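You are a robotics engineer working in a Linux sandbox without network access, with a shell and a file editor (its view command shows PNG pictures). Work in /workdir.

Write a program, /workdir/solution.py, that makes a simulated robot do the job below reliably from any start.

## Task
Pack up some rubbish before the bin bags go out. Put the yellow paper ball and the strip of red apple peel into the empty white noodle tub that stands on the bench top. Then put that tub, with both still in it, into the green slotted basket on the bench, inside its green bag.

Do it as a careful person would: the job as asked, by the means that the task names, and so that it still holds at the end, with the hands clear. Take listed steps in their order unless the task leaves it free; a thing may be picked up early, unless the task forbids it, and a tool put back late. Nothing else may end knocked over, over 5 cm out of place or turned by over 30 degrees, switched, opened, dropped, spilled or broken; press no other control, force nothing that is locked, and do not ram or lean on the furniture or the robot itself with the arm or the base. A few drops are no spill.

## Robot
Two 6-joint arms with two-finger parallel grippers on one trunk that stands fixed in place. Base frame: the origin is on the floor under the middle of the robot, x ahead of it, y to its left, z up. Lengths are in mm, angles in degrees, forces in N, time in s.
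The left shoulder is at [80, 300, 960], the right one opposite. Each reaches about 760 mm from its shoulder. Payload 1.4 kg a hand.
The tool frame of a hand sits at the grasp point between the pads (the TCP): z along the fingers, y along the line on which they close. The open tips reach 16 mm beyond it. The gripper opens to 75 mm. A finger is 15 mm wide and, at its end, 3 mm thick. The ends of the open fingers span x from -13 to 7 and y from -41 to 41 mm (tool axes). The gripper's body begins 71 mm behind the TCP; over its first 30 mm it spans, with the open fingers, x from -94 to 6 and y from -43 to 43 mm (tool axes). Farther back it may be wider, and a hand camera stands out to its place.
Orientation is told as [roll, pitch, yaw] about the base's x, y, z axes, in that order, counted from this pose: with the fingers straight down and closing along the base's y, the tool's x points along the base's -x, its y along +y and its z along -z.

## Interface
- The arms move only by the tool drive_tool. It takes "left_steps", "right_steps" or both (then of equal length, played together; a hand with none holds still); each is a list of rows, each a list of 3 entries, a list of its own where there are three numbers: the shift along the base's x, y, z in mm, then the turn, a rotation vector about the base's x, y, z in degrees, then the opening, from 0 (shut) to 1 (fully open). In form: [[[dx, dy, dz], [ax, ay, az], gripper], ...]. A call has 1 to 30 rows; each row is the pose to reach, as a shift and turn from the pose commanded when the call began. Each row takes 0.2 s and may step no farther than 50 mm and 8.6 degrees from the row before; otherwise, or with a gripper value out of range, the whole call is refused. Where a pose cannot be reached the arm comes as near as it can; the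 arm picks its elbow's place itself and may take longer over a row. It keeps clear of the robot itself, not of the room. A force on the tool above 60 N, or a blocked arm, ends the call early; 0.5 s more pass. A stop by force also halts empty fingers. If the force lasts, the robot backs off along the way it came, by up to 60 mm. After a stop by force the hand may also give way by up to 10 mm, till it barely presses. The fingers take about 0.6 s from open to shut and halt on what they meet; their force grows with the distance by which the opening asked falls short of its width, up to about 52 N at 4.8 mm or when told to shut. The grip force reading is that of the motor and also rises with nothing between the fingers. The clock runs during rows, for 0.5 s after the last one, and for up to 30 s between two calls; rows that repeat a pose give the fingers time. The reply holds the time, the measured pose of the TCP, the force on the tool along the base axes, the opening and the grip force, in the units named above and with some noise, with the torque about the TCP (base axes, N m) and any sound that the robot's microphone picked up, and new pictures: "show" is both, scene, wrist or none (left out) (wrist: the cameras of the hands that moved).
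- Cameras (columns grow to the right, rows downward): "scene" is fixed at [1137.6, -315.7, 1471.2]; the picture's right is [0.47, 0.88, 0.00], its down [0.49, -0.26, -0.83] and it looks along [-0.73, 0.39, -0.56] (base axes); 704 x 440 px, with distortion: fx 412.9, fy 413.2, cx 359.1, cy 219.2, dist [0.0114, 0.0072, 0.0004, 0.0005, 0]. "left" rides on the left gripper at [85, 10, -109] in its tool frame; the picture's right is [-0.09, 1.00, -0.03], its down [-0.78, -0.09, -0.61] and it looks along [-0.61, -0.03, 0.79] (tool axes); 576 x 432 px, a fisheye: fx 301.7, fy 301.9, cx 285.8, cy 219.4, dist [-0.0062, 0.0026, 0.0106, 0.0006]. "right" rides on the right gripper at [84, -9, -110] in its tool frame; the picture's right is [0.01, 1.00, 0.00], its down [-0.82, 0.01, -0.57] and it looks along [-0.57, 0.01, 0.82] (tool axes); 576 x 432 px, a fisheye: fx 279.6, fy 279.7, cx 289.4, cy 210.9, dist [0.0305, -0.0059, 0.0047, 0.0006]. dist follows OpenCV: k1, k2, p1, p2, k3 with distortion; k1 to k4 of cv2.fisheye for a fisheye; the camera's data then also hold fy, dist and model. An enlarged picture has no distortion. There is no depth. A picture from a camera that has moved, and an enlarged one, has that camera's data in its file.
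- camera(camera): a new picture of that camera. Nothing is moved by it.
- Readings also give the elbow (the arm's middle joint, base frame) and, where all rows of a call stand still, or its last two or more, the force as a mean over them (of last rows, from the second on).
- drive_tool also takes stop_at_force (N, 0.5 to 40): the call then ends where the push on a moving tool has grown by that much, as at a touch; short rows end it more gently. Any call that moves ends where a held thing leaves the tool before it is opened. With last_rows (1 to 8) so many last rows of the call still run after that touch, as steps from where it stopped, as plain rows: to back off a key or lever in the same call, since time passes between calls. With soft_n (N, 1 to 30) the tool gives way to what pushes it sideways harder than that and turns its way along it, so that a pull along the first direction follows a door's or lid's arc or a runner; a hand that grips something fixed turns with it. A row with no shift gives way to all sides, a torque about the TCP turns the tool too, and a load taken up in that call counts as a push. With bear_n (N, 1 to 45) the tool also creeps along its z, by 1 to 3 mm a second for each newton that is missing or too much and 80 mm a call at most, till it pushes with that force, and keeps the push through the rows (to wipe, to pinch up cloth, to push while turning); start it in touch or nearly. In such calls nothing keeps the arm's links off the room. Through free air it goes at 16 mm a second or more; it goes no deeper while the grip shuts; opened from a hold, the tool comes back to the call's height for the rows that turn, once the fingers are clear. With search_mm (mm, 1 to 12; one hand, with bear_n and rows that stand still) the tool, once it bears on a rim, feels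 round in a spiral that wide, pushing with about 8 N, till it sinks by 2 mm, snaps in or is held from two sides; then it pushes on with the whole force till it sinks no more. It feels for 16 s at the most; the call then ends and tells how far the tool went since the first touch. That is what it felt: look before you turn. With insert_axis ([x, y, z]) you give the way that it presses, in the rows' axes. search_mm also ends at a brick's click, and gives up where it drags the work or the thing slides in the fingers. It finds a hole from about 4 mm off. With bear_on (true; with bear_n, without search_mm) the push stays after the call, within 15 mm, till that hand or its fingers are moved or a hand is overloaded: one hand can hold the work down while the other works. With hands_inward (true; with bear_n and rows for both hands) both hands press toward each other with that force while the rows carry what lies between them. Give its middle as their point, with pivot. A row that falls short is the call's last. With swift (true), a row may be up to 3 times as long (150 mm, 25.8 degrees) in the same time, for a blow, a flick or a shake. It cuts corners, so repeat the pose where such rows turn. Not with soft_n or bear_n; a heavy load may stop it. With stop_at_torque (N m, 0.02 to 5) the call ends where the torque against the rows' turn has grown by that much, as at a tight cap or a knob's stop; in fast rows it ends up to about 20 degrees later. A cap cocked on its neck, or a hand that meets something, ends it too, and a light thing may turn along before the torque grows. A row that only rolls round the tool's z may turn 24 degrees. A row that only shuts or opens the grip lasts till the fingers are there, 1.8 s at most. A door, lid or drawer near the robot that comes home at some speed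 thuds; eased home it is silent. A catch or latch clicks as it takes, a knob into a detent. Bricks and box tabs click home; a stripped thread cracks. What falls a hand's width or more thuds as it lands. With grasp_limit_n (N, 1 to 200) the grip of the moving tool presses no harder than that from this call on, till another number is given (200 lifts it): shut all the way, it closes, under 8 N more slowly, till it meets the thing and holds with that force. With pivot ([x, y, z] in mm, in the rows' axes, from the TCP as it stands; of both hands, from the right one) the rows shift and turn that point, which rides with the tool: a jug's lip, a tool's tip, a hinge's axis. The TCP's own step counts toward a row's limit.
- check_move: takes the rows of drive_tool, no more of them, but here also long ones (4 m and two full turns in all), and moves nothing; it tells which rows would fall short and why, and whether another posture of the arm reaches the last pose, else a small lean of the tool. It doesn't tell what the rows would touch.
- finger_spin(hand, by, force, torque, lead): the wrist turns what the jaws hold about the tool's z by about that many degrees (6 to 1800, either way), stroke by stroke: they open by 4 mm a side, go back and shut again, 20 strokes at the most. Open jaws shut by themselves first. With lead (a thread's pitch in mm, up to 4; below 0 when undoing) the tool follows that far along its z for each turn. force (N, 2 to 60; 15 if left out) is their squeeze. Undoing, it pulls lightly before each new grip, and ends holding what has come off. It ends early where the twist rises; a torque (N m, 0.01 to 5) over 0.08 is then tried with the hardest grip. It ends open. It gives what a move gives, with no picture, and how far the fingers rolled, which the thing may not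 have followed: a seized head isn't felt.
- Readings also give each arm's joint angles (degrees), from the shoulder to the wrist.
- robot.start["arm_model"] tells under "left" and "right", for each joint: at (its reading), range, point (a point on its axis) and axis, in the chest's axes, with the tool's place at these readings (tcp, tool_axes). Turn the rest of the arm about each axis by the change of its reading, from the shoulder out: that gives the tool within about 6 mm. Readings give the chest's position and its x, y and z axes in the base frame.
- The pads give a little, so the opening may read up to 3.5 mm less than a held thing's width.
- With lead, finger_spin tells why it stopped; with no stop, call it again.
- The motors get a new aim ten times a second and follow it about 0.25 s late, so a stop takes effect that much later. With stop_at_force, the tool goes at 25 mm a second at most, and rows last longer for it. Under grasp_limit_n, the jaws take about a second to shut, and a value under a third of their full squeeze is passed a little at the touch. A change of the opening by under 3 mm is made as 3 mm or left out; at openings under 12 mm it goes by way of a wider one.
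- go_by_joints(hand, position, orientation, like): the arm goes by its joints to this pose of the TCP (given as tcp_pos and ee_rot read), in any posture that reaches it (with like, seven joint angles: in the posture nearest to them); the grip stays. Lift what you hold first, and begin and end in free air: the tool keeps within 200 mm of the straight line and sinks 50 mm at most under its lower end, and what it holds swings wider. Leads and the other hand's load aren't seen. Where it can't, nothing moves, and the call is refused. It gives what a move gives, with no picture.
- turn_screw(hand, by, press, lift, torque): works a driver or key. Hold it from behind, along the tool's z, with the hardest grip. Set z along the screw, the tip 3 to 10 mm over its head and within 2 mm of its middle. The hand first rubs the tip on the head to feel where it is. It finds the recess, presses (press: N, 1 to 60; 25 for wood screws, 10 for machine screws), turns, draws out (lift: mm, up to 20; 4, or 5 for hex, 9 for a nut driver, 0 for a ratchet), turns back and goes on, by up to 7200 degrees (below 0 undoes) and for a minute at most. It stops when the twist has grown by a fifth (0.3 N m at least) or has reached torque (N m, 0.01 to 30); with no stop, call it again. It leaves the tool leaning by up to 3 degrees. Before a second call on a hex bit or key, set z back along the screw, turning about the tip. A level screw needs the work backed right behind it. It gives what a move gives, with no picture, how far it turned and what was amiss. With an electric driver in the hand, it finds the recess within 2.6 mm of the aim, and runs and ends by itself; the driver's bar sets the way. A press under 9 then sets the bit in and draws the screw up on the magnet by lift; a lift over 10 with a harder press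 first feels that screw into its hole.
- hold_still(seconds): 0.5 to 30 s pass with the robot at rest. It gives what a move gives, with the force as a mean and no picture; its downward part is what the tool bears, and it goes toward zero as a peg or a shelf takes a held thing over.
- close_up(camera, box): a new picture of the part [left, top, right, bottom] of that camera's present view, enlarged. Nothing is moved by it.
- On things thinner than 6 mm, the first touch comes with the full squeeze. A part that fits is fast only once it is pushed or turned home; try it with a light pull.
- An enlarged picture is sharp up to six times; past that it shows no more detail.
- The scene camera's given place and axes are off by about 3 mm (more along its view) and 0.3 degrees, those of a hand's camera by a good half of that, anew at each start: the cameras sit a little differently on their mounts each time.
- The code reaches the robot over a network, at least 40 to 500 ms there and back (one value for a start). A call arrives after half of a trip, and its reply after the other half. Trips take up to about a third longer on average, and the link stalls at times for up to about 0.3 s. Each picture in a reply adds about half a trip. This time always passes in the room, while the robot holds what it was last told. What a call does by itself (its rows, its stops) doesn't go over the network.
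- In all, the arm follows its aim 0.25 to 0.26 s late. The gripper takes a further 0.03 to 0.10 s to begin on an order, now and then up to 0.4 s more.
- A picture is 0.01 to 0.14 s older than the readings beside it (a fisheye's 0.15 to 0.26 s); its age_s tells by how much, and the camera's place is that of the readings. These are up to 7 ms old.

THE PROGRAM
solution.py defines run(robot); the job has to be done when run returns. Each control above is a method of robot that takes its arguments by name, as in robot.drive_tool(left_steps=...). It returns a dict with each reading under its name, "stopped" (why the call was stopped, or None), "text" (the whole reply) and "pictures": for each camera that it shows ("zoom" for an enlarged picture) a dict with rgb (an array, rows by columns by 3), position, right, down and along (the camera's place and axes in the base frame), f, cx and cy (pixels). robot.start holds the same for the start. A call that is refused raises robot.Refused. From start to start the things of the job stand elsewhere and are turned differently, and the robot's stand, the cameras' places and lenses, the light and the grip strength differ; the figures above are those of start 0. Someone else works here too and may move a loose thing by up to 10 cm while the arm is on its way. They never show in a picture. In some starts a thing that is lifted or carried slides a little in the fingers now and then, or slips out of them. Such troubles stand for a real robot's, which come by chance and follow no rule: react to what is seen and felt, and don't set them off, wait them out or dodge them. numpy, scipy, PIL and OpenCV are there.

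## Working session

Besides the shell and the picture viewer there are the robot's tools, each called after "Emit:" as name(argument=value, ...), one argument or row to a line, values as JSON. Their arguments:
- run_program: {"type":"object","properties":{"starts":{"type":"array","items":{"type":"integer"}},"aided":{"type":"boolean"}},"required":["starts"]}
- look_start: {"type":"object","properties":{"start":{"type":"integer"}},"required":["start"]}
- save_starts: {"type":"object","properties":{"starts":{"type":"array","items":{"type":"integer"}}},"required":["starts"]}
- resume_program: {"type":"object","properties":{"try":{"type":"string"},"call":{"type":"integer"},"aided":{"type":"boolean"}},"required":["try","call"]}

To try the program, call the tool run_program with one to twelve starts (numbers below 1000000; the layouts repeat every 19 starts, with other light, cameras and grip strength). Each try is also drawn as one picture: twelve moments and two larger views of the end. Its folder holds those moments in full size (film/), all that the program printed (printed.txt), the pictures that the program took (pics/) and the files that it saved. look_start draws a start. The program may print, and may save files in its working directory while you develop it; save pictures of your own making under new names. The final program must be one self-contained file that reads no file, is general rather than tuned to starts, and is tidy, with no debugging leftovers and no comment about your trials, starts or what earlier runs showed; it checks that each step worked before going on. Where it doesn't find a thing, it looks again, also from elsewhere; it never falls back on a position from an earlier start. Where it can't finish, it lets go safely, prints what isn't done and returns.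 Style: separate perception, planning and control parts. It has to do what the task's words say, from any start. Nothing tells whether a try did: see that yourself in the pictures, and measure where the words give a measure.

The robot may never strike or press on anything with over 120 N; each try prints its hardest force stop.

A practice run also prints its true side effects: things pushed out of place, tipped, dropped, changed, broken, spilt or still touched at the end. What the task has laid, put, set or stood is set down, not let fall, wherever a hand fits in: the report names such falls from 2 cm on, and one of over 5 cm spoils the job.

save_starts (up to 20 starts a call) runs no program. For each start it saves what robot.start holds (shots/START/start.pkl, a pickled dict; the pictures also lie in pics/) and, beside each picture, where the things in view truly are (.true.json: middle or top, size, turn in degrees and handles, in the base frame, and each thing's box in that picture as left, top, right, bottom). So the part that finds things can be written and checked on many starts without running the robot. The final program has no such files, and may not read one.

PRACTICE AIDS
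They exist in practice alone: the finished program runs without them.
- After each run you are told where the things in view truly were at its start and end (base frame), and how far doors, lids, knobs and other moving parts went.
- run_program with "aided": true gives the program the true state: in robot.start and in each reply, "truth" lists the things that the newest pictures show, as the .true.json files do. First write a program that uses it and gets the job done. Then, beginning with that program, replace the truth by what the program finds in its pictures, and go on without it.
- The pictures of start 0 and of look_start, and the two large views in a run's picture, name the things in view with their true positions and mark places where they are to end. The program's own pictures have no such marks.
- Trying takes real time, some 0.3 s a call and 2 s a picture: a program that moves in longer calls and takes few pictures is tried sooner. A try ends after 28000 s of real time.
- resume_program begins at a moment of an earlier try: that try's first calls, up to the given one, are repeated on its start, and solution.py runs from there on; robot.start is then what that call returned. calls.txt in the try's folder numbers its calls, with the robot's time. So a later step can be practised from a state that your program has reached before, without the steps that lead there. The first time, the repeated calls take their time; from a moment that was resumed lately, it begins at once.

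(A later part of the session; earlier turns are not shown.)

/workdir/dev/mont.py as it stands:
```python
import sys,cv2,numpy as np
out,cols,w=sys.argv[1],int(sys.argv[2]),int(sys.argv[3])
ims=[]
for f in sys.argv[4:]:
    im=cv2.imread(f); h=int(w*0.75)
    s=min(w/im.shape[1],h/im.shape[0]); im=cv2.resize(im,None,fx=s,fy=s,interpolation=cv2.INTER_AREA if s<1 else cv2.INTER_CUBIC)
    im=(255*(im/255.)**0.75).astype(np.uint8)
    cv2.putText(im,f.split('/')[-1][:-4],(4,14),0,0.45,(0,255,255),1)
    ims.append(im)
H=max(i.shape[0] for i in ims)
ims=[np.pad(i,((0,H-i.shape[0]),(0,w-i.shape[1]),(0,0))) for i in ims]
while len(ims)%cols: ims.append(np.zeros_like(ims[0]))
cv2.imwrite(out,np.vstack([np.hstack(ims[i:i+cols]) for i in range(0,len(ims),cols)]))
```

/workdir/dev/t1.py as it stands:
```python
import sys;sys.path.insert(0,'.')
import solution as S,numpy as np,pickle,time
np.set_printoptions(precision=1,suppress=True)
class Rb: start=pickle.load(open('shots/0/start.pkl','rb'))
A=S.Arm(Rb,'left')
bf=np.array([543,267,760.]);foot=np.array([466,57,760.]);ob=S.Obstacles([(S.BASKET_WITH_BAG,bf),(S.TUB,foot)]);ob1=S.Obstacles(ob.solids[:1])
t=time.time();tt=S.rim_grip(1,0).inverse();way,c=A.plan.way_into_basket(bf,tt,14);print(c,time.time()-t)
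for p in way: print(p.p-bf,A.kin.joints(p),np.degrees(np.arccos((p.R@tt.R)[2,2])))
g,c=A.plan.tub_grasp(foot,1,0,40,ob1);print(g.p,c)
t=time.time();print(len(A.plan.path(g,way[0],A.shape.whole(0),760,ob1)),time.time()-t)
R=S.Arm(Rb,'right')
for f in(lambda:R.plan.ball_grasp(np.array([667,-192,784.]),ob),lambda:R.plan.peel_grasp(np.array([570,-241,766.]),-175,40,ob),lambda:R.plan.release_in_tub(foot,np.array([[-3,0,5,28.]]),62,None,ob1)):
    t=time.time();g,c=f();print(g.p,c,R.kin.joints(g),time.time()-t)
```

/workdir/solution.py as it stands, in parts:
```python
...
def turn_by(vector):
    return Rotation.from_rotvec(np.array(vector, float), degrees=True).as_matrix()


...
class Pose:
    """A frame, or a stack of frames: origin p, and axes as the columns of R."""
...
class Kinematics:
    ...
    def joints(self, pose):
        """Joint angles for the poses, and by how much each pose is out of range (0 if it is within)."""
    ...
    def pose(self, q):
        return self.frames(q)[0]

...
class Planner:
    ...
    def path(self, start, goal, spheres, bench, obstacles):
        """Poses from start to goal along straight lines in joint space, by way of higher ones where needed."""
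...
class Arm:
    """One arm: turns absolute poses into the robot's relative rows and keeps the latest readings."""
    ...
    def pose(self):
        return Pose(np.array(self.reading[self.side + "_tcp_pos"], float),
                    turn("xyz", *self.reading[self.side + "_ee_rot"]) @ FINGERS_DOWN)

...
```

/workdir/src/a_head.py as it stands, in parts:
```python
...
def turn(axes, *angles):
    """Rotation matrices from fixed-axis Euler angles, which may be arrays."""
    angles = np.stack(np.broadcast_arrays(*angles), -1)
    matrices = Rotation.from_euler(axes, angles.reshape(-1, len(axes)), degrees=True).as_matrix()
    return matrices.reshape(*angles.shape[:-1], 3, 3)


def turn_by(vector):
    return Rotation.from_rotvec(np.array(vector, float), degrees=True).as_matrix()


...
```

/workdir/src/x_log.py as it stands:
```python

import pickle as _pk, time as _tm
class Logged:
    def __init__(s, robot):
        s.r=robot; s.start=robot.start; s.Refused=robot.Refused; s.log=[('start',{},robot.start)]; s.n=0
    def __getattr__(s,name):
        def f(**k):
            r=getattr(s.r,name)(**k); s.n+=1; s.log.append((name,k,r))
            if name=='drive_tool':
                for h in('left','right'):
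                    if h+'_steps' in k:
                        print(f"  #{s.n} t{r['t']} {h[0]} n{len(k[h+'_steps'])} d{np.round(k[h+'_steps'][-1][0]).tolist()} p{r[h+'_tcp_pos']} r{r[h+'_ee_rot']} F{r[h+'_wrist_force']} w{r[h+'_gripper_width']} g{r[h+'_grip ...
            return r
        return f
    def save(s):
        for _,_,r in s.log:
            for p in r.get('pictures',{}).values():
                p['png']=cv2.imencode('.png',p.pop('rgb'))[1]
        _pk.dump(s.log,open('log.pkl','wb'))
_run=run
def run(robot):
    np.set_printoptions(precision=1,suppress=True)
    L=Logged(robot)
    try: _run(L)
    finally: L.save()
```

```bash
cd /workdir && python3 - <<'E'
s=open('src/a_head.py').read()
a=s.index("    angles = np.stack(np.broadcast");b=s.index("def turn_by")
s=s[:a]+'''    total = np.eye(3)
    for axis, angle in zip(axes, angles):
        cross = np.cross(np.eye(3), np.eye(3)["xyz".index(axis)])
        angle = np.radians(angle)[..., None, None]
        total = (np.eye(3) + np.sin(angle) * cross + (1 - np.cos(angle)) * (cross @ cross)) @ total
    return total


'''+s[b:]
open('src/a_head.py','w').write(s)
E
cat src/a_head.py src/c_plan.py src/d_arm.py src/e_aided.py src/x_log.py > solution.py; python3 -c "
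import solution as S
print(abs(S.turn('xyz',10,20,30)-S.Rotation.from_euler('xyz',[10,20,30],degrees=True).as_matrix()).max())"; python3 dev/t1.py 2>&1 | tail -22
```

```text
2.220446049250313e-16
40.86529322952609 0.742074728012085
[ -3.3  32.5 384.1] (array([-3.5, 27.2, 39.8, 73.4, 93. , 58. ]), np.float64(0.0)) 45.02996152721525
[  2.2  32.3 361.7] (array([-3.6, 29.8, 39.8, 74.1, 92.4, 57.8]), np.float64(0.0)) 41.780515820678815
[  7.9  31.9 338.9] (array([-3.5, 32.5, 39.8, 74.5, 92.9, 58.2]), np.float64(0.0)) 38.69737507109367
[ 14.2  31.2 316.4] (array([-3.8, 35.3, 39.8, 74.4, 92.2, 57.9]), np.float64(0.0)) 36.01785491606579
[ 19.7  30.6 293.5] (array([-3.8, 38. , 39.8, 74.3, 92.1, 57.8]), np.float64(0.0)) 33.38625355332359
[ 24.7  29.5 270.5] (array([-3.9, 40.8, 39.8, 74.1, 92.2, 58.1]), np.float64(0.0)) 30.86102930319645
[ 28.8  28.8 248. ] (array([-4.3, 43.5, 39.9, 73.6, 91.1, 57.5]), np.float64(0.0)) 28.575064584971898
[ 32.4  27.4 225.1] (array([-4.6, 46.3, 39.8, 73.2, 90.6, 57.5]), np.float64(0.0013734058946397454)) 26.301720694560608
[ 34.5  28.9 201.8] (array([-4.3, 48.9, 40. , 72.7, 90.8, 57.3]), np.float64(0.0)) 24.015578521387045
[ 36.8  28.6 178.4] (array([-4.1, 51.7, 39.9, 72.1, 91.6, 58. ]), np.float64(0.0)) 21.816664253950886
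[ 33.9  29.6 158.2] (array([-4.4, 45.8, 55.8, 59.7, 90.2, 56.8]), np.float64(0.0)) 24.38557733651552
[ 29.8  30.8 139.1] (array([-5.2, 41.2, 69.3, 47.6, 87.5, 56.7]), np.float64(0.0)) 27.98565942288788
[406.3  66.4 842. ] 4.21698135652115
54 0.040914297103881836
[ 661.9 -192.9  786.6] 2.99025846931034 (array([10.1, 71.2, 39.8, 36.7, 89.9, -0. ]), np.float64(0.0)) 0.12230563163757324
[ 566.  -241.4  776.8] 0.04762018046019359 (array([ 6.6, 65.7, 49. , 54.7, 90.2,  1.3]), np.float64(0.0)) 0.15703892707824707
[467.8  58.8 807.2] 12.771492357975495 (array([41.3, 64.7, 44.5, 52.6, 89.1, -2.6]), np.float64(0.0)) 0.2236182689666748
```

Emit:
run_program(
  starts=[0],
  aided=true,
)

```text
start 0: the program ran to its end; ended at 129 s after 90 calls; force stops 0; side effects: none; picture: runs/004_start0/film.png
truly, at the start (base frame, mm): paper ball middle [667.0, -192.0, 784.0], turned -10.0 degrees; noodle tub middle [466.0, 57.0, 803.0], turned -34.0 degrees; apple peel middle [570.0, -241.0, 766.0], turned -175.0 degrees; waste basket middle [543.0, 267.0, 865.0], turned 39.0 degrees; black bin's bag middle [379.0, 515.0, 905.0]; black waste bin middle [376.0, 520.0, 880.0], turned 39.0 degrees; black bin's bag drawstring middle [380.0, 518.0, 929.0]; green basket's bag middle [541.0, 268.0, 899.0]; green basket's bag drawstring middle [544.0, 276.0, 901.0]; waste basket middle [661.0, 518.0, 865.0], turned 39.0 degrees; paper ball middle [742.0, -74.0, 781.0], turned -29.0 degrees; outer folded bag strip middle [682.0, 97.0, 772.0], its own corners [[562.0, 77.0, 760.0], [638.0, -16.0, 760.0], [721.0, 51.0, 761.0], [645.0, 144.0, 761.0]], 37% lying open; bin bag roll middle [698.0, 110.0, 779.0], turned -51.0 degrees; inner folded bag strip middle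 [698.0, 110.0, 776.0], its own corners [[646.0, 145.0, 760.0], [721.0, 52.0, 761.0], [738.0, 65.0, 761.0], [662.0, 158.0, 761.0]], 15% lying open
truly, at the end (base frame, mm): paper ball middle [533.0, 270.0, 812.0], turned -96.0 degrees; noodle tub middle [548.0, 269.0, 832.0], turned -128.0 degrees; waste basket middle [543.0, 267.0, 865.0], turned 39.0 degrees; green basket's bag drawstring middle [550.0, 270.0, 912.0]; green basket's bag middle [541.0, 268.0, 884.0]; spray bottle trigger middle [801.0, 390.0, 985.0], turned to -0.0 degrees (shut 0.0, open 20.0); black bin's bag drawstring middle [380.0, 518.0, 929.0]; black bin's bag middle [379.0, 515.0, 905.0]; waste basket middle [661.0, 518.0, 865.0], turned 39.0 degrees; black waste bin middle [376.0, 520.0, 880.0], turned 39.0 degrees; spray bottle middle [788.0, 356.0, 895.0], turned -111.0 degrees; lid middle [899.0, 222.0, 970.0], turned 93.0 degrees; bin bag roll middle [698.0, 110.0, 779.0], turned -51.0 degrees; inner folded bag strip middle [698.0, 110.0, 776.0], its own corners [[646.0, 145.0, 760.0], [721.0, 52.0, 761.0], [738.0, 65.0, 761.0], [662.0, 158.0, 761.0]], 15% lying open; outer folded bag strip middle [682.0, 97.0, 772.0], its own corners [[562.0, 77.0, 760.0], [638.0, -16.0, 760.0], [721.0, 51.0, 761.0], [645.0, 144.0, 761.0]], 37% lying open; sponge middle [785.0, 212.0, 776.0]
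truly, parts that move: spray bottle trigger turns from 0 (shut) to 20 (open) degrees: -0 at the start, -0 to -0 on the way, -0 at the end
 t94.2 l n6 d[1.0, -0.0, 56.0] p[413.8, 93.9, 883.4] r[-5.6, -14.7, 55.3] F[-1.3, -0.8, -1.9] w4.2 g22.1  
   truth [('paper ball', [482.0, 65.0, 832.0], 2), ('apple peel', [444.0, 81.0, 811.0], 56), ('noodle tub', [465.0, 65.0, 846.0], 2), ('waste basket', [543.0, 267.0, 865.0], 0)]
  #69 t101.8 l n30 d[116.0, 206.0, 276.0] p[532.0, 297.5, 1167.4] r[22.7, -43.4, -46.2] F[-5.9, -0.8, -6.8] w4.2 g21.9  
  #70 t103.4 l n4 d[6.0, 13.0, -33.0] p[537.8, 310.1, 1136.1] r[20.5, -38.0, -48.6] F[-6.1, -1.0, -5.6] w4.2 g21.7  
  #71 t104.6 l n2 d[1.0, 1.0, -0.0] p[538.5, 310.7, 1135.8] r[20.6, -38.0, -48.7] F[-6.2, -0.5, -5.1] w4.2 g21.4  
   truth [('paper ball', [524.0, 253.0, 1068.0], 34), ('apple peel', [540.0, 282.0, 1054.0], 69), ('noodle tub', [532.0, 261.0, 1091.0], 34), ('waste basket', [543.0, 267.0, 865.0], 0)]
  #74 t109.0 l n14 d[26.0, -6.0, -110.0] p[565.1, 306.5, 1028.0] r[12.9, -25.4, -49.9] F[-9.7, 0.3, -4.6] w4.2 g22.1  
   truth [('paper ball', [530.0, 261.0, 959.0], 22), ('apple peel', [546.0, 289.0, 945.0], 67), ('noodle tub', [544.0, 264.0, 980.0], 21), ('waste basket', [543.0, 267.0, 865.0], 0)]
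  #77 t112.8 l n11 d[13.0, -5.0, -88.0] p[578.7, 302.1, 938.8] r[10.4, -14.9, -50.1] F[-7.6, 0.6, -3.0] w4.2 g21.4  
   truth [('paper ball', [533.0, 264.0, 869.0], 16), ('apple peel', [548.0, 294.0, 856.0], 69), ('noodle tub', [550.0, 266.0, 888.0], 15), ('waste basket', [543.0, 267.0, 865.0], 0)]
  #80 t116.0 l n8 d[-9.0, -7.0, -36.0] p[572.2, 295.8, 896.2] r[21.1, -10.5, -52.7] F[9.5, -1.3, 0.5] w4.2 g21.8  
   truth [('paper ball', [534.0, 270.0, 815.0], 26), ('apple peel', [549.0, 302.0, 808.0], 80), ('noodle tub', [548.0, 269.0, 835.0], 26), ('waste basket', [543.0, 267.0, 865.0], 0)]
  #83 t118.1 l n2 d[0.0, 0.0, 0.0] p[571.6, 295.8, 894.7] r[21.0, -10.4, -52.6] F[6.6, 0.0, 0.8] w14.1 g0.0  
   truth [('paper ball', [534.0, 270.0, 813.0], 25), ('apple peel', [548.0, 302.0, 806.0], 79), ('noodle tub', [548.0, 269.0, 834.0], 25), ('waste basket', [543.0, 267.0, 865.0], 0)]
  #86 t123.6 l n19 d[-32.0, 16.0, 235.0] p[540.4, 311.9, 1132.0] r[20.1, -37.3, -48.6] F[8.8, 0.0, 5.9] w14.1 g0.1  
   truth [('paper ball', [533.0, 270.0, 812.0], 23), ('apple peel', [548.0, 302.0, 804.0], 78), ('noodle tub', [548.0, 269.0, 832.0], 23), ('waste basket', [543.0, 267.0, 865.0], 0)]
   truth [('paper ball', [533.0, 270.0, 812.0], 23), ('apple peel', [548.0, 302.0, 804.0], 78), ('noodle tub', [548.0, 269.0, 832.0], 23), ('waste basket', [543.0, 267.0, 865.0], 0)]
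```

```bash
cd /workdir; head -62 runs/004_start0/printed.txt | sed -e "s/, ('waste basket.*//" -e 's/\.0\b//g' -e 's/paper //;s/apple //;s/noodle //' | tr -d "'(),"; python3 dev/mont.py view/a.png 6 320 runs/004_start0/pics/*_right.png runs/004_start0/pics/*_left.png
```

```text
  #1 t1.5 l n2 d[0 0 0] p[304.7 299.3 883.7] r[-0.4 0.2 -0.3] F[0.9 -0.8 0.8] w0 g36.8  
  #2 t4.5 l n11 d[-25 1 234] p[279.9 300.5 1117.2] r[0 -34.7 -0.2] F[1.5 0.9 1.8] w0 g37.3  
  #3 t6.2 l n2 d[0 0 0] p[279.5 301 1117.6] r[0 -34.8 -0.1] F[0.1 -0.7 0.5] w74.7 g0.2  
   truth [ball [667 -192 784] 0 peel [570 -241 766] 0 tub [466 57 803] 0
ball 2.99025846931034 [ 661.9 -192.9  786.6] array[10.1 71.2 39.8 36.7 89.9 -0. ] np.float640 0.10231637954711914
  #9 t11.4 r n11 d[237 102 -2] p[632.7 -200.3 886.2] r[0 -32.1 9.9] F[-8.9 -1.8 -0.3] w75 g0  
   truth [ball [667 -192 784] 0 peel [570 -241 766] 0 tub [466 57 803] 0
  #11 t13.5 r n5 d[15 3 -53] p[647.6 -197.7 835.2] r[0.1 -32.2 9.9] F[-8.9 -2.5 0.3] w75 g0.1  
  #12 t14.7 r n2 d[2 3 -5] p[650.4 -196.5 827.9] r[0 -32.3 9.9] F[-7.4 -2.3 0.8] w75 g0.1  
  #13 t15.9 r n2 d[-1 1 2] p[650.2 -195.6 828.4] r[0 -32.3 10] F[-4.5 -1.3 -0.5] w75 g0.1  
   truth [ball [667 -192 784] 0 peel [570 -241 766] 0 tub [466 57 803] 0
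  #15 t18.3 r n6 d[12 3 -42] p[662.6 -191.7 790.2] r[0 -32.5 10.1] F[-14.7 -2.9 1.6] w75 g0.1  
   truth [ball [667 -192 784] 0 peel [570 -241 766] 0 tub [466 57 803] 0
  #18 t22.1 r n2 d[0 0 0] p[664.9 -190.9 790.8] r[0.1 -32.9 10.1] F[9.4 1.6 0.8] w46.2 g6.7  
  #19 t24.4 r n8 d[-28 -9 98] p[635.1 -198.6 873.7] r[0 -31.8 10] F[6.3 1.3 -1.6] w43 g6.6  
   truth [ball [638 -199 866] 1 peel [570 -241 766] 0 tub [466 57 803] 0
rel 7.13362648710455 [18.5  3.8 37.1] array[ 42.7  57.9  60.9  36.5 104.1  27.8] np.float640 0.2110152244567871
  #21 t28.5 r n13 d[-155 258 15] p[480 61 906.1] r[0.6 -28.9 11.8] F[-1 -1 1.1] w43 g6.8  
  #22 t29.6 r n2 d[-0 -1 -8] p[477.8 58.1 889.8] r[-0.1 -27.9 12] F[1.8 1.4 1] w43 g6.7  
  #23 t30.8 r n2 d[2 2 8] p[480.4 60.9 901.5] r[0.5 -28.6 11.8] F[-4.6 -4.8 -2] w43 g7.2  
   truth [ball [484 59 894] 4 peel [570 -241 766] 0 tub [466 57 803] 0
  #26 t34.2 r n9 d[-1 -1 -101] p[481.6 60.8 805.8] r[0.5 -28.6 11.7] F[-5.2 -4.2 1.5] w43 g7  
   truth [ball [485 60 799] 4 peel [570 -241 766] 0 tub [466 57 803] 0
  #29 t36.4 r n2 d[0 0 0] p[481.8 61.8 804.9] r[0.6 -28.8 11.6] F[-0.8 0 1.4] w56 g0.1  
  #30 t38.8 r n8 d[-1 1 101] p[478.4 59 889.9] r[-0.3 -27.5 12.2] F[-2.2 -2.1 -1.9] w56 g0  
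   truth [ball [483 56 788] 0 peel [570 -241 766] 0 tub [466 57 803] 0
peel 0.04762018046019359 [ 566.  -241.4  776.8] array[ 6.6 65.7 49.  54.7 90.2  1.3] np.float640 0.13454580307006836
  #32 t42.7 r n13 d[77 -302 -22] p[556.8 -242.1 879.8] r[0 -11.1 5.2] F[-10.3 -1.1 -2.1] w44.2 g0  
   truth [ball [483 56 788] 0 peel [570 -241 766] 0 tub [466 57 803] 0
  #34 t44.9 r n5 d[5 0 -55] p[564.1 -241.2 830.5] r[-0.1 -11.5 5.2] F[-0.2 1.2 1.3] w44.2 g0.1  
  #35 t46 r n2 d[-2 -1 -9] p[560.1 -241.7 816.2] r[-0.1 -10.9 5.2] F[3.4 0.8 0.9] w44.2 g0.1  
  #36 t47.2 r n2 d[2 -0 5] p[561.3 -241.5 821.3] r[-0.1 -11 5.2] F[-7 0.3 -1.2] w44.2 g0  
   truth [ball [483 56 788] 0 peel [570 -241 766] 0 tub [466 57 803] 0
  #38 t49.6 r n6 d[5 0 -44] p[568.2 -241.6 781.9] r[-0.1 -11.3 5.2] F[-3.6 -0.4 1] w44.2 g0  
   truth [ball [483 56 788] 0 peel [570 -241 766] 0 tub [466 57 803] 0
  #41 t53.8 r n2 d[0 0 0] p[566.6 -240.8 778] r[0.1 -10.8 5.2] F[-4 1 0.5] w13.8 g13.1  
  #42 t56.2 r n8 d[-9 0 103] p[555.1 -241.3 868.6] r[0.1 -9.6 5.3] F[-0.3 -0.1 -1.2] w13.8 g12.3  
   truth [ball [483 56 788] 0 peel [557 -241 856] 2 tub [466 57 803] 0
rel 7.027934043486566 [-27.1  17.7  21.3] array[ 36.3  67.5  46.   53.6  59.1 -22.3] np.float640 0.22652816772460938
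  #44 t60.2 r n13 d[-118 309 27] p[440.2 63.1 897.9] r[22.9 -28.4 56.9] F[-4.9 -3.6 -2.3] w13.8 g12.5  
  #45 t61.4 r n2 d[-1 4 5] p[440.9 68.1 910.6] r[22.4 -29.5 57.6] F[-6 -4.1 -1.6] w13.6 g13.3  
  #46 t62.5 r n2 d[-2 -1 -7] p[436.1 65.1 892.5] r[23.1 -27.9 57.2] F[-0.6 -0.9 -0.2] w13.6 g12.7  
   truth [ball [483 56 788] 0 peel [438 71 879] 27 tub [466 57 803] 0
  #49 t66.1 r n10 d[4 2 -102] p[441.8 70.8 806.6] r[24.4 -24 56.9] F[-6.9 -4.8 1.9] w13.6 g12.7  
   truth [ball [483 56 788] 0 peel [444 76 794] 26 tub [466 57 803] 0
  #52 t68.3 r n2 d[0 0 0] p[442 71 804] r[24.3 -24.2 56.9] F[1.7 0.4 0.3] w23.7 g0.1  
  #53 t70.9 r n9 d[-0 -4 104] p[438.9 65.4 895] r[23 -28 57.5] F[9.4 5.3 0.1] w23.7 g0  
   truth [ball [485 58 788] 0 peel [447 76 768] 57 tub [466 57 803] 0
  #55 t75.7 r n18 d[-123 -412 136] p[318.9 -343.6 1038.9] r[0.4 -20.2 -9.5] F[4.4 1.1 2.4] w23.7 g0.1  
1 0 4.21698135652115 40.86529322952609 0.632178544998169
1 15 2.5325800920951456 41.36449690343915 0.6418554782867432
-1 0 0.3778055181433494 44.27332778337531 0.6333789825439453
-1 15 0.0034597195518648914 45.24232328630287 0.6306405067443848
[ -3.9  44.2 375.8] array[  2.7  27.9  39.8  71.7 103.4  39.3] np.float640 33.30303529237467
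[  0.1  42.8 354.4] array[  2.1  30.2  40.   72.5 102.4  40.5] np.float640 30.343094578303486
[  5.6  41.3 332.6] array[  1.5  32.9  39.8  73.1 101.6  41.7] np.float640 27.663058243814465
[ 11.5  39.7 310.6] array[  1.1  35.4  40.1  73.  101.1  43.2] np.float640 25.4276956284513
[ 16.   39.4 288.3] array[  0.8  38.2  39.8  73.4 100.5  44.2] np.float640 22.949936286384336
[ 21.6  37.9 265.8] array[  0.4  40.9  39.9  73.  100.3  45.4] np.float640 20.9377233087508
[ 25.4  38.1 243.3] array[ 0.1 43.7 39.8 72.8 99.2 45.5] np.float640 18.918194088700236
[ 29.3  36.8 220.9] array[-0.4 46.2 40.1 72.1 98.3 45.7] np.float640 17.350722147750627
[ 33.3  35.5 198.9] array[-1.1 49.  40.  71.4 96.7 46.3] np.float640 16.504835207351242
```

View /workdir/view/a.png

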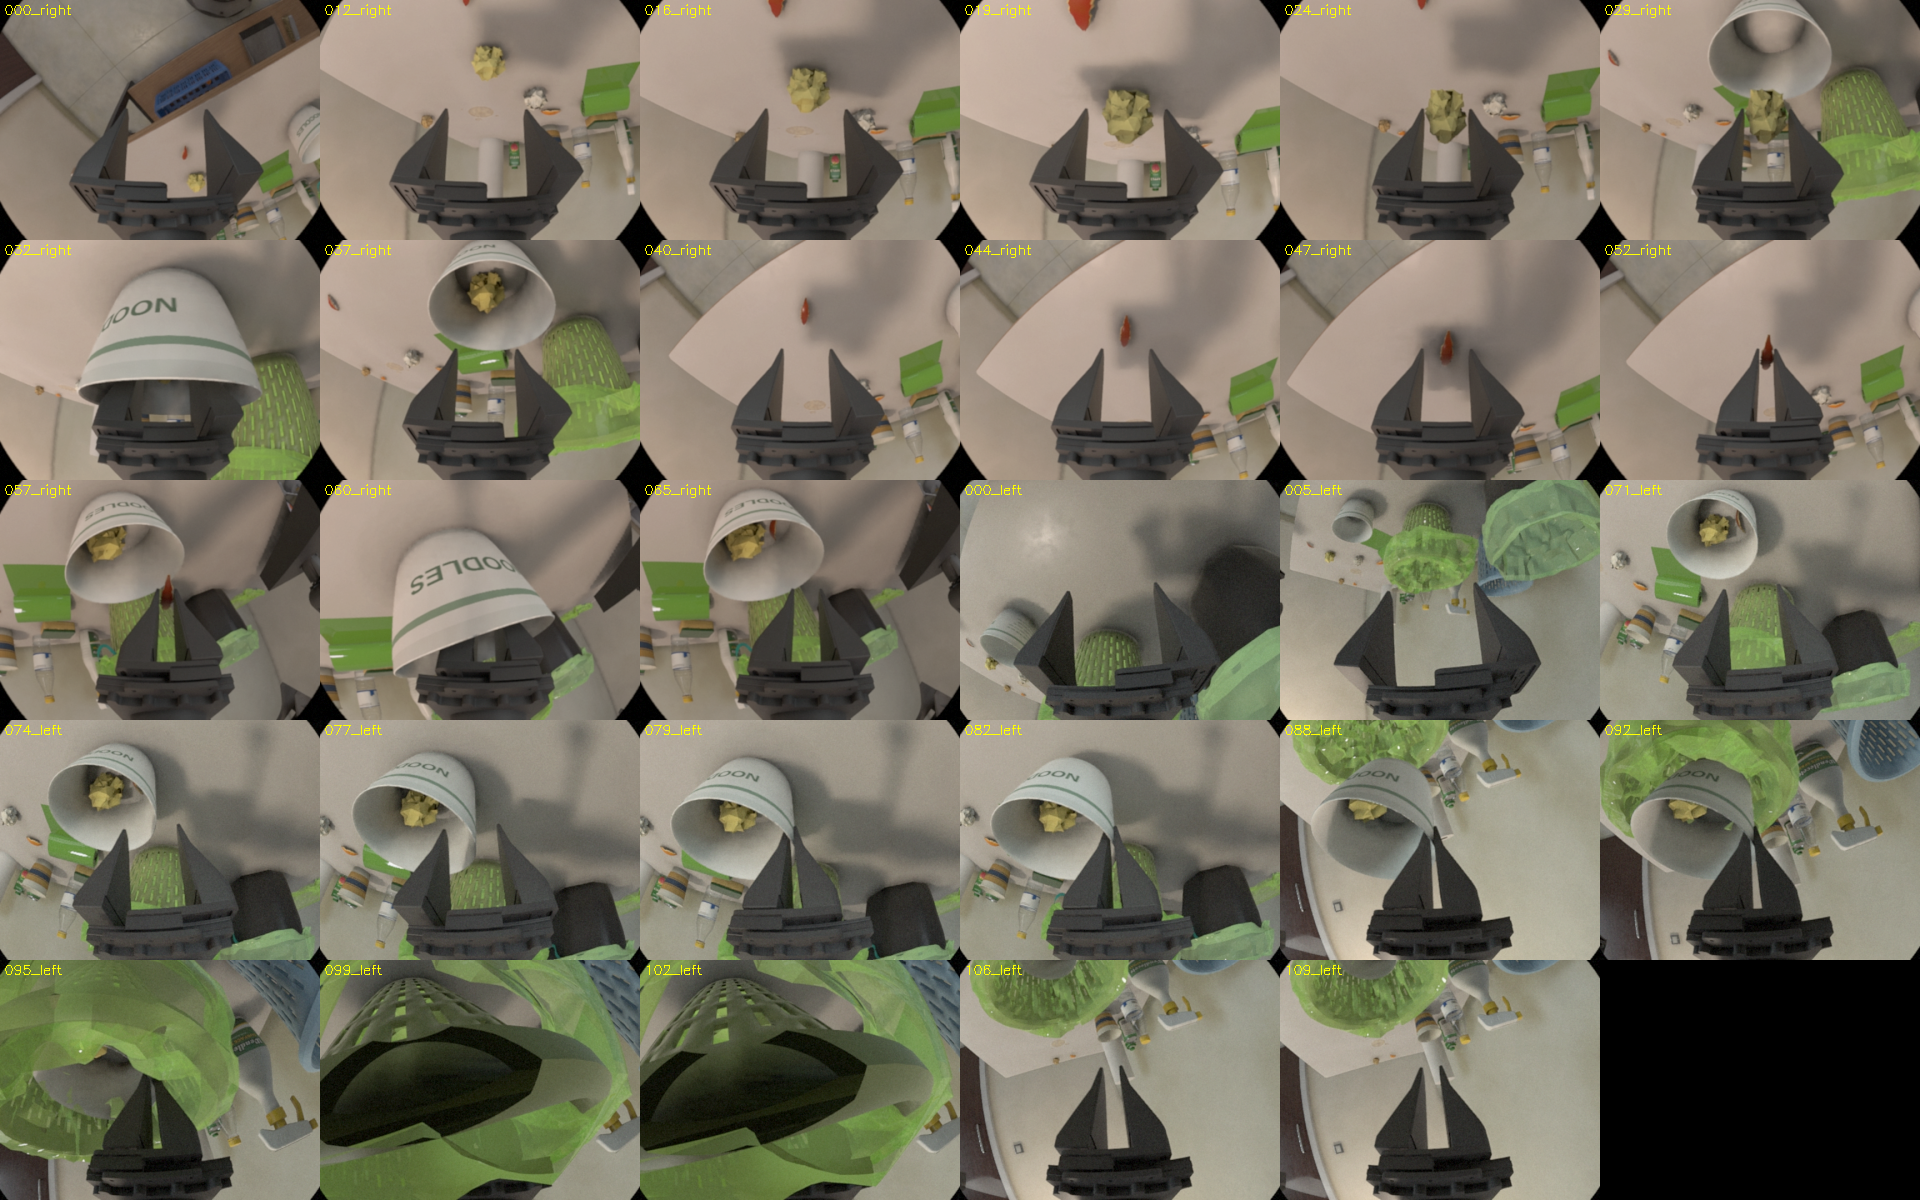

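```bash
cd /workdir
cat > dev/common.py <<'E'
import sys;sys.path.insert(0,'/workdir')
import pickle,numpy as np,cv2,glob,json
np.set_printoptions(precision=1,suppress=True,linewidth=200)
def load(run):
    log=pickle.load(open(glob.glob(f'/workdir/runs/{int(run):03d}_*/log.pkl')[0],'rb'))
    for _,_,r in log:
        for p in r.get('pictures',{}).values():
            if 'png' in p: p['rgb']=cv2.imdecode(p['png'],1)
    return log
E
cat > dev/track.py <<'E'
from common import *
import solution as S
log=load(sys.argv[1])
class Rb: start=log[0][2]
A={h:S.Arm(Rb,h) for h in('left','right')}
for i,(n,k,r) in enumerate(log):
    if n!='drive_tool':continue
    h='left' if 'left_steps' in k else 'right';a=A[h];rows=k[h+'_steps']
    ps=[a.aim]+[S.Pose(a.aim.p+w[0],S.turn_by(w[1])@a.aim.R) for w in rows]
    a.aim=ps[-1];a.reading=r
    q=[a.kin.joints(p)[0] for p in ps]
    print(i,h[0],'dq',q[-1]-q[max(0,len(q)-4)],'err',(a.kin.joints(a.pose)[0]-q[-1]),a.pose.p-a.aim.p)
E
python3 dev/track.py 4; python3 dev/mont.py view/a.png 3 500 $(ls runs/004_start0/pics/*_zoom.png | tail -6)
```

```text
1 l dq [0. 0. 0. 0. 0. 0.] err [0. 0. 0. 0. 0. 0.] [0. 0. 0.]
2 l dq [ -0.1 -11.4   1.9  -4.4  -0.3  -0.2] err [ 0.2  0.3 -0.2  0.3  0.3  0.4] [-0.   0.5 -0.2]
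3 l dq [0. 0. 0. 0. 0. 0.] err [ 0.4  0.1 -0.2  0.3  0.3  0.4] [-0.4  1.   0.2]
9 r dq [  2.4   7.3 -11.5  -3.7  -0.1   0.1] err [-0.2 -0.6  0.2  0.6  0.1  0. ] [-1.8 -2.4  3.5]
11 r dq [ 0.   4.9 -1.5 -3.5  0.   0. ] err [-0.2 -1.   0.7  0.4 -0.  -0. ] [-2.  -2.6  5.3]
12 r dq [ 0.2  1.2 -1.1 -0.1  0.1  0.2] err [-0.3 -0.9  1.  -0.1 -0.  -0.1] [-1.1 -3.9  3.4]
13 r dq [ 0.2 -0.3  0.2  0.1  0.1  0.1] err [-0.4 -0.6  0.8 -0.2 -0.1 -0.3] [-0.5 -4.4  1.9]
15 r dq [ 0.   4.  -3.3 -0.8  0.   0. ] err [-0.3 -0.9  0.6  0.1 -0.1 -0.3] [ 0.2 -3.2  5.5]
18 r dq [0. 0. 0. 0. 0. 0.] err [-0.3 -0.5 -0.2  0.1 -0.2 -0.3] [ 2.5 -2.4  6.1]
19 r dq [-0.2 -4.2  0.4  3.7 -0.1 -0.1] err [-0.1  0.9  0.1 -0.6  0.1  0. ] [ 0.6 -0.7 -9. ]
21 r dq [ 2.5  4.6 -1.5  1.2  1.   2.2] err [ 0.  -0.8 -0.1  0.  -0.2 -0.1] [0.4 1.2 8.1]
22 r dq [-0.1 -0.7  3.1 -2.4 -0.  -0.1] err [ 0.  -0.1  0.   0.3 -0.1  0. ] [-1.4 -0.4 -0.1]
23 r dq [-0.   1.2 -4.2  2.9 -0.  -0. ] err [ 0.  -0.9  1.1 -0.7 -0.2 -0. ] [-0.7  0.7  3.4]
26 r dq [ 0.  2.  3. -5.  0.  0.] err [-0.  -0.7 -0.6  0.8 -0.2  0. ] [1.3 1.7 9.2]
29 r dq [0. 0. 0. 0. 0. 0.] err [ 0.1 -0.6 -0.5  0.4 -0.1  0.1] [1.5 2.7 8.3]
30 r dq [ 0.   0.2 -8.   7.8  0.   0. ] err [-0.   0.4  0.9 -0.6 -0.2 -0.1] [-1.2 -0.8 -8.1]
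32 r dq [-6.   4.2 -7.4  7.3 -2.3 -4.4] err [ 0.  -0.8  0.7 -0.4  0.   0.1] [0.  0.1 3.4]
34 r dq [-0.   1.7  5.  -6.7 -0.  -0. ] err [ 0.1 -0.8 -0.5  0.5  0.2  0.1] [2.2 0.6 8.9]
35 r dq [-0.  -0.5  3.1 -2.5 -0.  -0. ] err [ 0.1 -0.3 -0.1  0.2  0.1  0.1] [0.5 0.6 3.4]
36 r dq [-0.   0.4 -2.1  1.7 -0.  -0. ] err [ 0.1 -0.7  0.6 -0.3  0.2  0.2] [-0.1  0.9  3.1]
38 r dq [-0.   2.3  0.6 -2.9 -0.  -0. ] err [ 0.1 -0.8 -0.3  0.5  0.1  0.1] [2.1 0.6 8.1]
41 r dq [0. 0. 0. 0. 0. 0.] err [ 0.1 -0.3 -0.4  0.5 -0.1  0.2] [0.5 1.4 4.2]
42 r dq [ 0.  -0.7 -6.5  7.2  0.   0. ] err [ 0.1  1.1 -0.4  0.3 -0.1  0. ] [-1.7  0.9 -7.8]
44 r dq [ 5.4 -0.1 -0.2 -0.9 -5.9 -4.4] err [-0.3  0.3  0.6 -0.2  0.4  0.4] [ 1.2 -3.5 -5.3]
45 r dq [ 0.4  0.5 -2.2  1.4  0.1  0.4] err [-0.3 -0.1 -0.3  0.1  0.2 -0.1] [ 3.1 -2.   2.1]
46 r dq [-0.  -1.3  4.  -2.8 -0.  -0. ] err [-0.3  1.  -0.2  0.5  0.3  0.1] [ 0.2 -3.5 -8.7]
49 r dq [ 0.   1.6  4.  -5.4  0.   0. ] err [-0.2 -0.5 -0.7  0.7 -0.3 -0.1] [2.4 0.1 7.8]
52 r dq [0. 0. 0. 0. 0. 0.] err [-0.2 -0.7  0.2 -0.3 -0.3  0. ] [2.6 0.3 5.2]
53 r dq [-0.1 -3.8 -0.5  1.8 -0.4  0. ] err [-0.   1.5 -1.1  0.8  0.3  0. ] [-0.1 -1.2 -8.2]
55 r dq [-6.7 -9.4  8.   1.3  4.6  3.2] err [ 0.2  0.3 -0.2 -0.3 -0.5 -0.3] [ 2.9  1.5 -0.2]
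57 l dq [ -4.9   8.3  -1.9  -2.   -2.3 -13.8] err [ 0.5 -0.7  0.5  0.4  0.5  0.7] [-2.6  3.8  2.1]
59 l dq [-0.4  1.6  6.3 -7.8 -0.1 -0.4] err [ 0.2 -0.6 -0.5  0.5  0.5  0.5] [ 0.7 -0.3  6. ]
60 l dq [-0.   0.2  1.1 -1.3 -0.  -0. ] err [ 0.2 -0.5 -0.6  0.5  0.5  0.5] [ 1.2 -0.5  5.9]
62 l dq [ 0.4  2.2  2.3 -4.6  0.1  0.4] err [-0.1 -0.4 -0.8  0.6  0.4 -0. ] [ 1.8 -3.2  5.9]
64 l dq [0. 0. 0. 0. 0. 0.] err [-0.1 -0.4 -0.3  0.2  0.1 -0. ] [ 1.2 -1.8  4. ]
66 l dq [ 0.  -1.6 -4.2  5.8  0.   0. ] err [-0.   0.7  0.9 -0.5  0.1  0.1] [-3.3  1.4 -8.6]
69 l dq [ 4.2  0.6 -2.5 -1.8  3.6 15.9] err [-0.3  0.1 -0.2  0.6 -0.6 -0.3] [-1.5 -0.8 -1.1]
70 l dq [ 0.1  4.7 -1.9  5.  -0.   0.8] err [-0.2 -0.6  0.9 -0.4 -0.2 -0.2] [-1.3 -1.1  0.3]
71 l dq [ 0.2  0.5 -0.7  0.3  0.1  0.1] err [-0.3 -1.   1.6 -0.7 -0.2 -0.2] [-2.  -1.7  0.3]
74 l dq [-0.3  2.3 -0.1 -0.2 -0.2  0.9] err [ 0.  -0.8  0.9 -0.4  0.  -0.4] [-1.4 -0.   2.5]
77 l dq [-1.2  2.4 -0.1 -0.5 -3.  -0.1] err [ 0.2 -0.6  0.7 -0.2  0.4 -0.3] [-1.3  0.6  1.5]
80 l dq [-1.5 -2.   6.6 -5.9 -4.1 -0.3] err [ 0.2  0.6 -0.2 -0.1  0.5  0.2] [ 0.8  0.9 -4.8]
83 l dq [0. 0. 0. 0. 0. 0.] err [ 0.2  0.7  0.  -0.3  0.4  0.1] [ 0.2  0.9 -6.3]
86 l dq [ 0.9 -3.3 -0.2 -1.   1.4 -1.7] err [-0.   0.9 -0.8  0.6 -0.2  0.4] [ 1.3  0.7 -3.8]
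```

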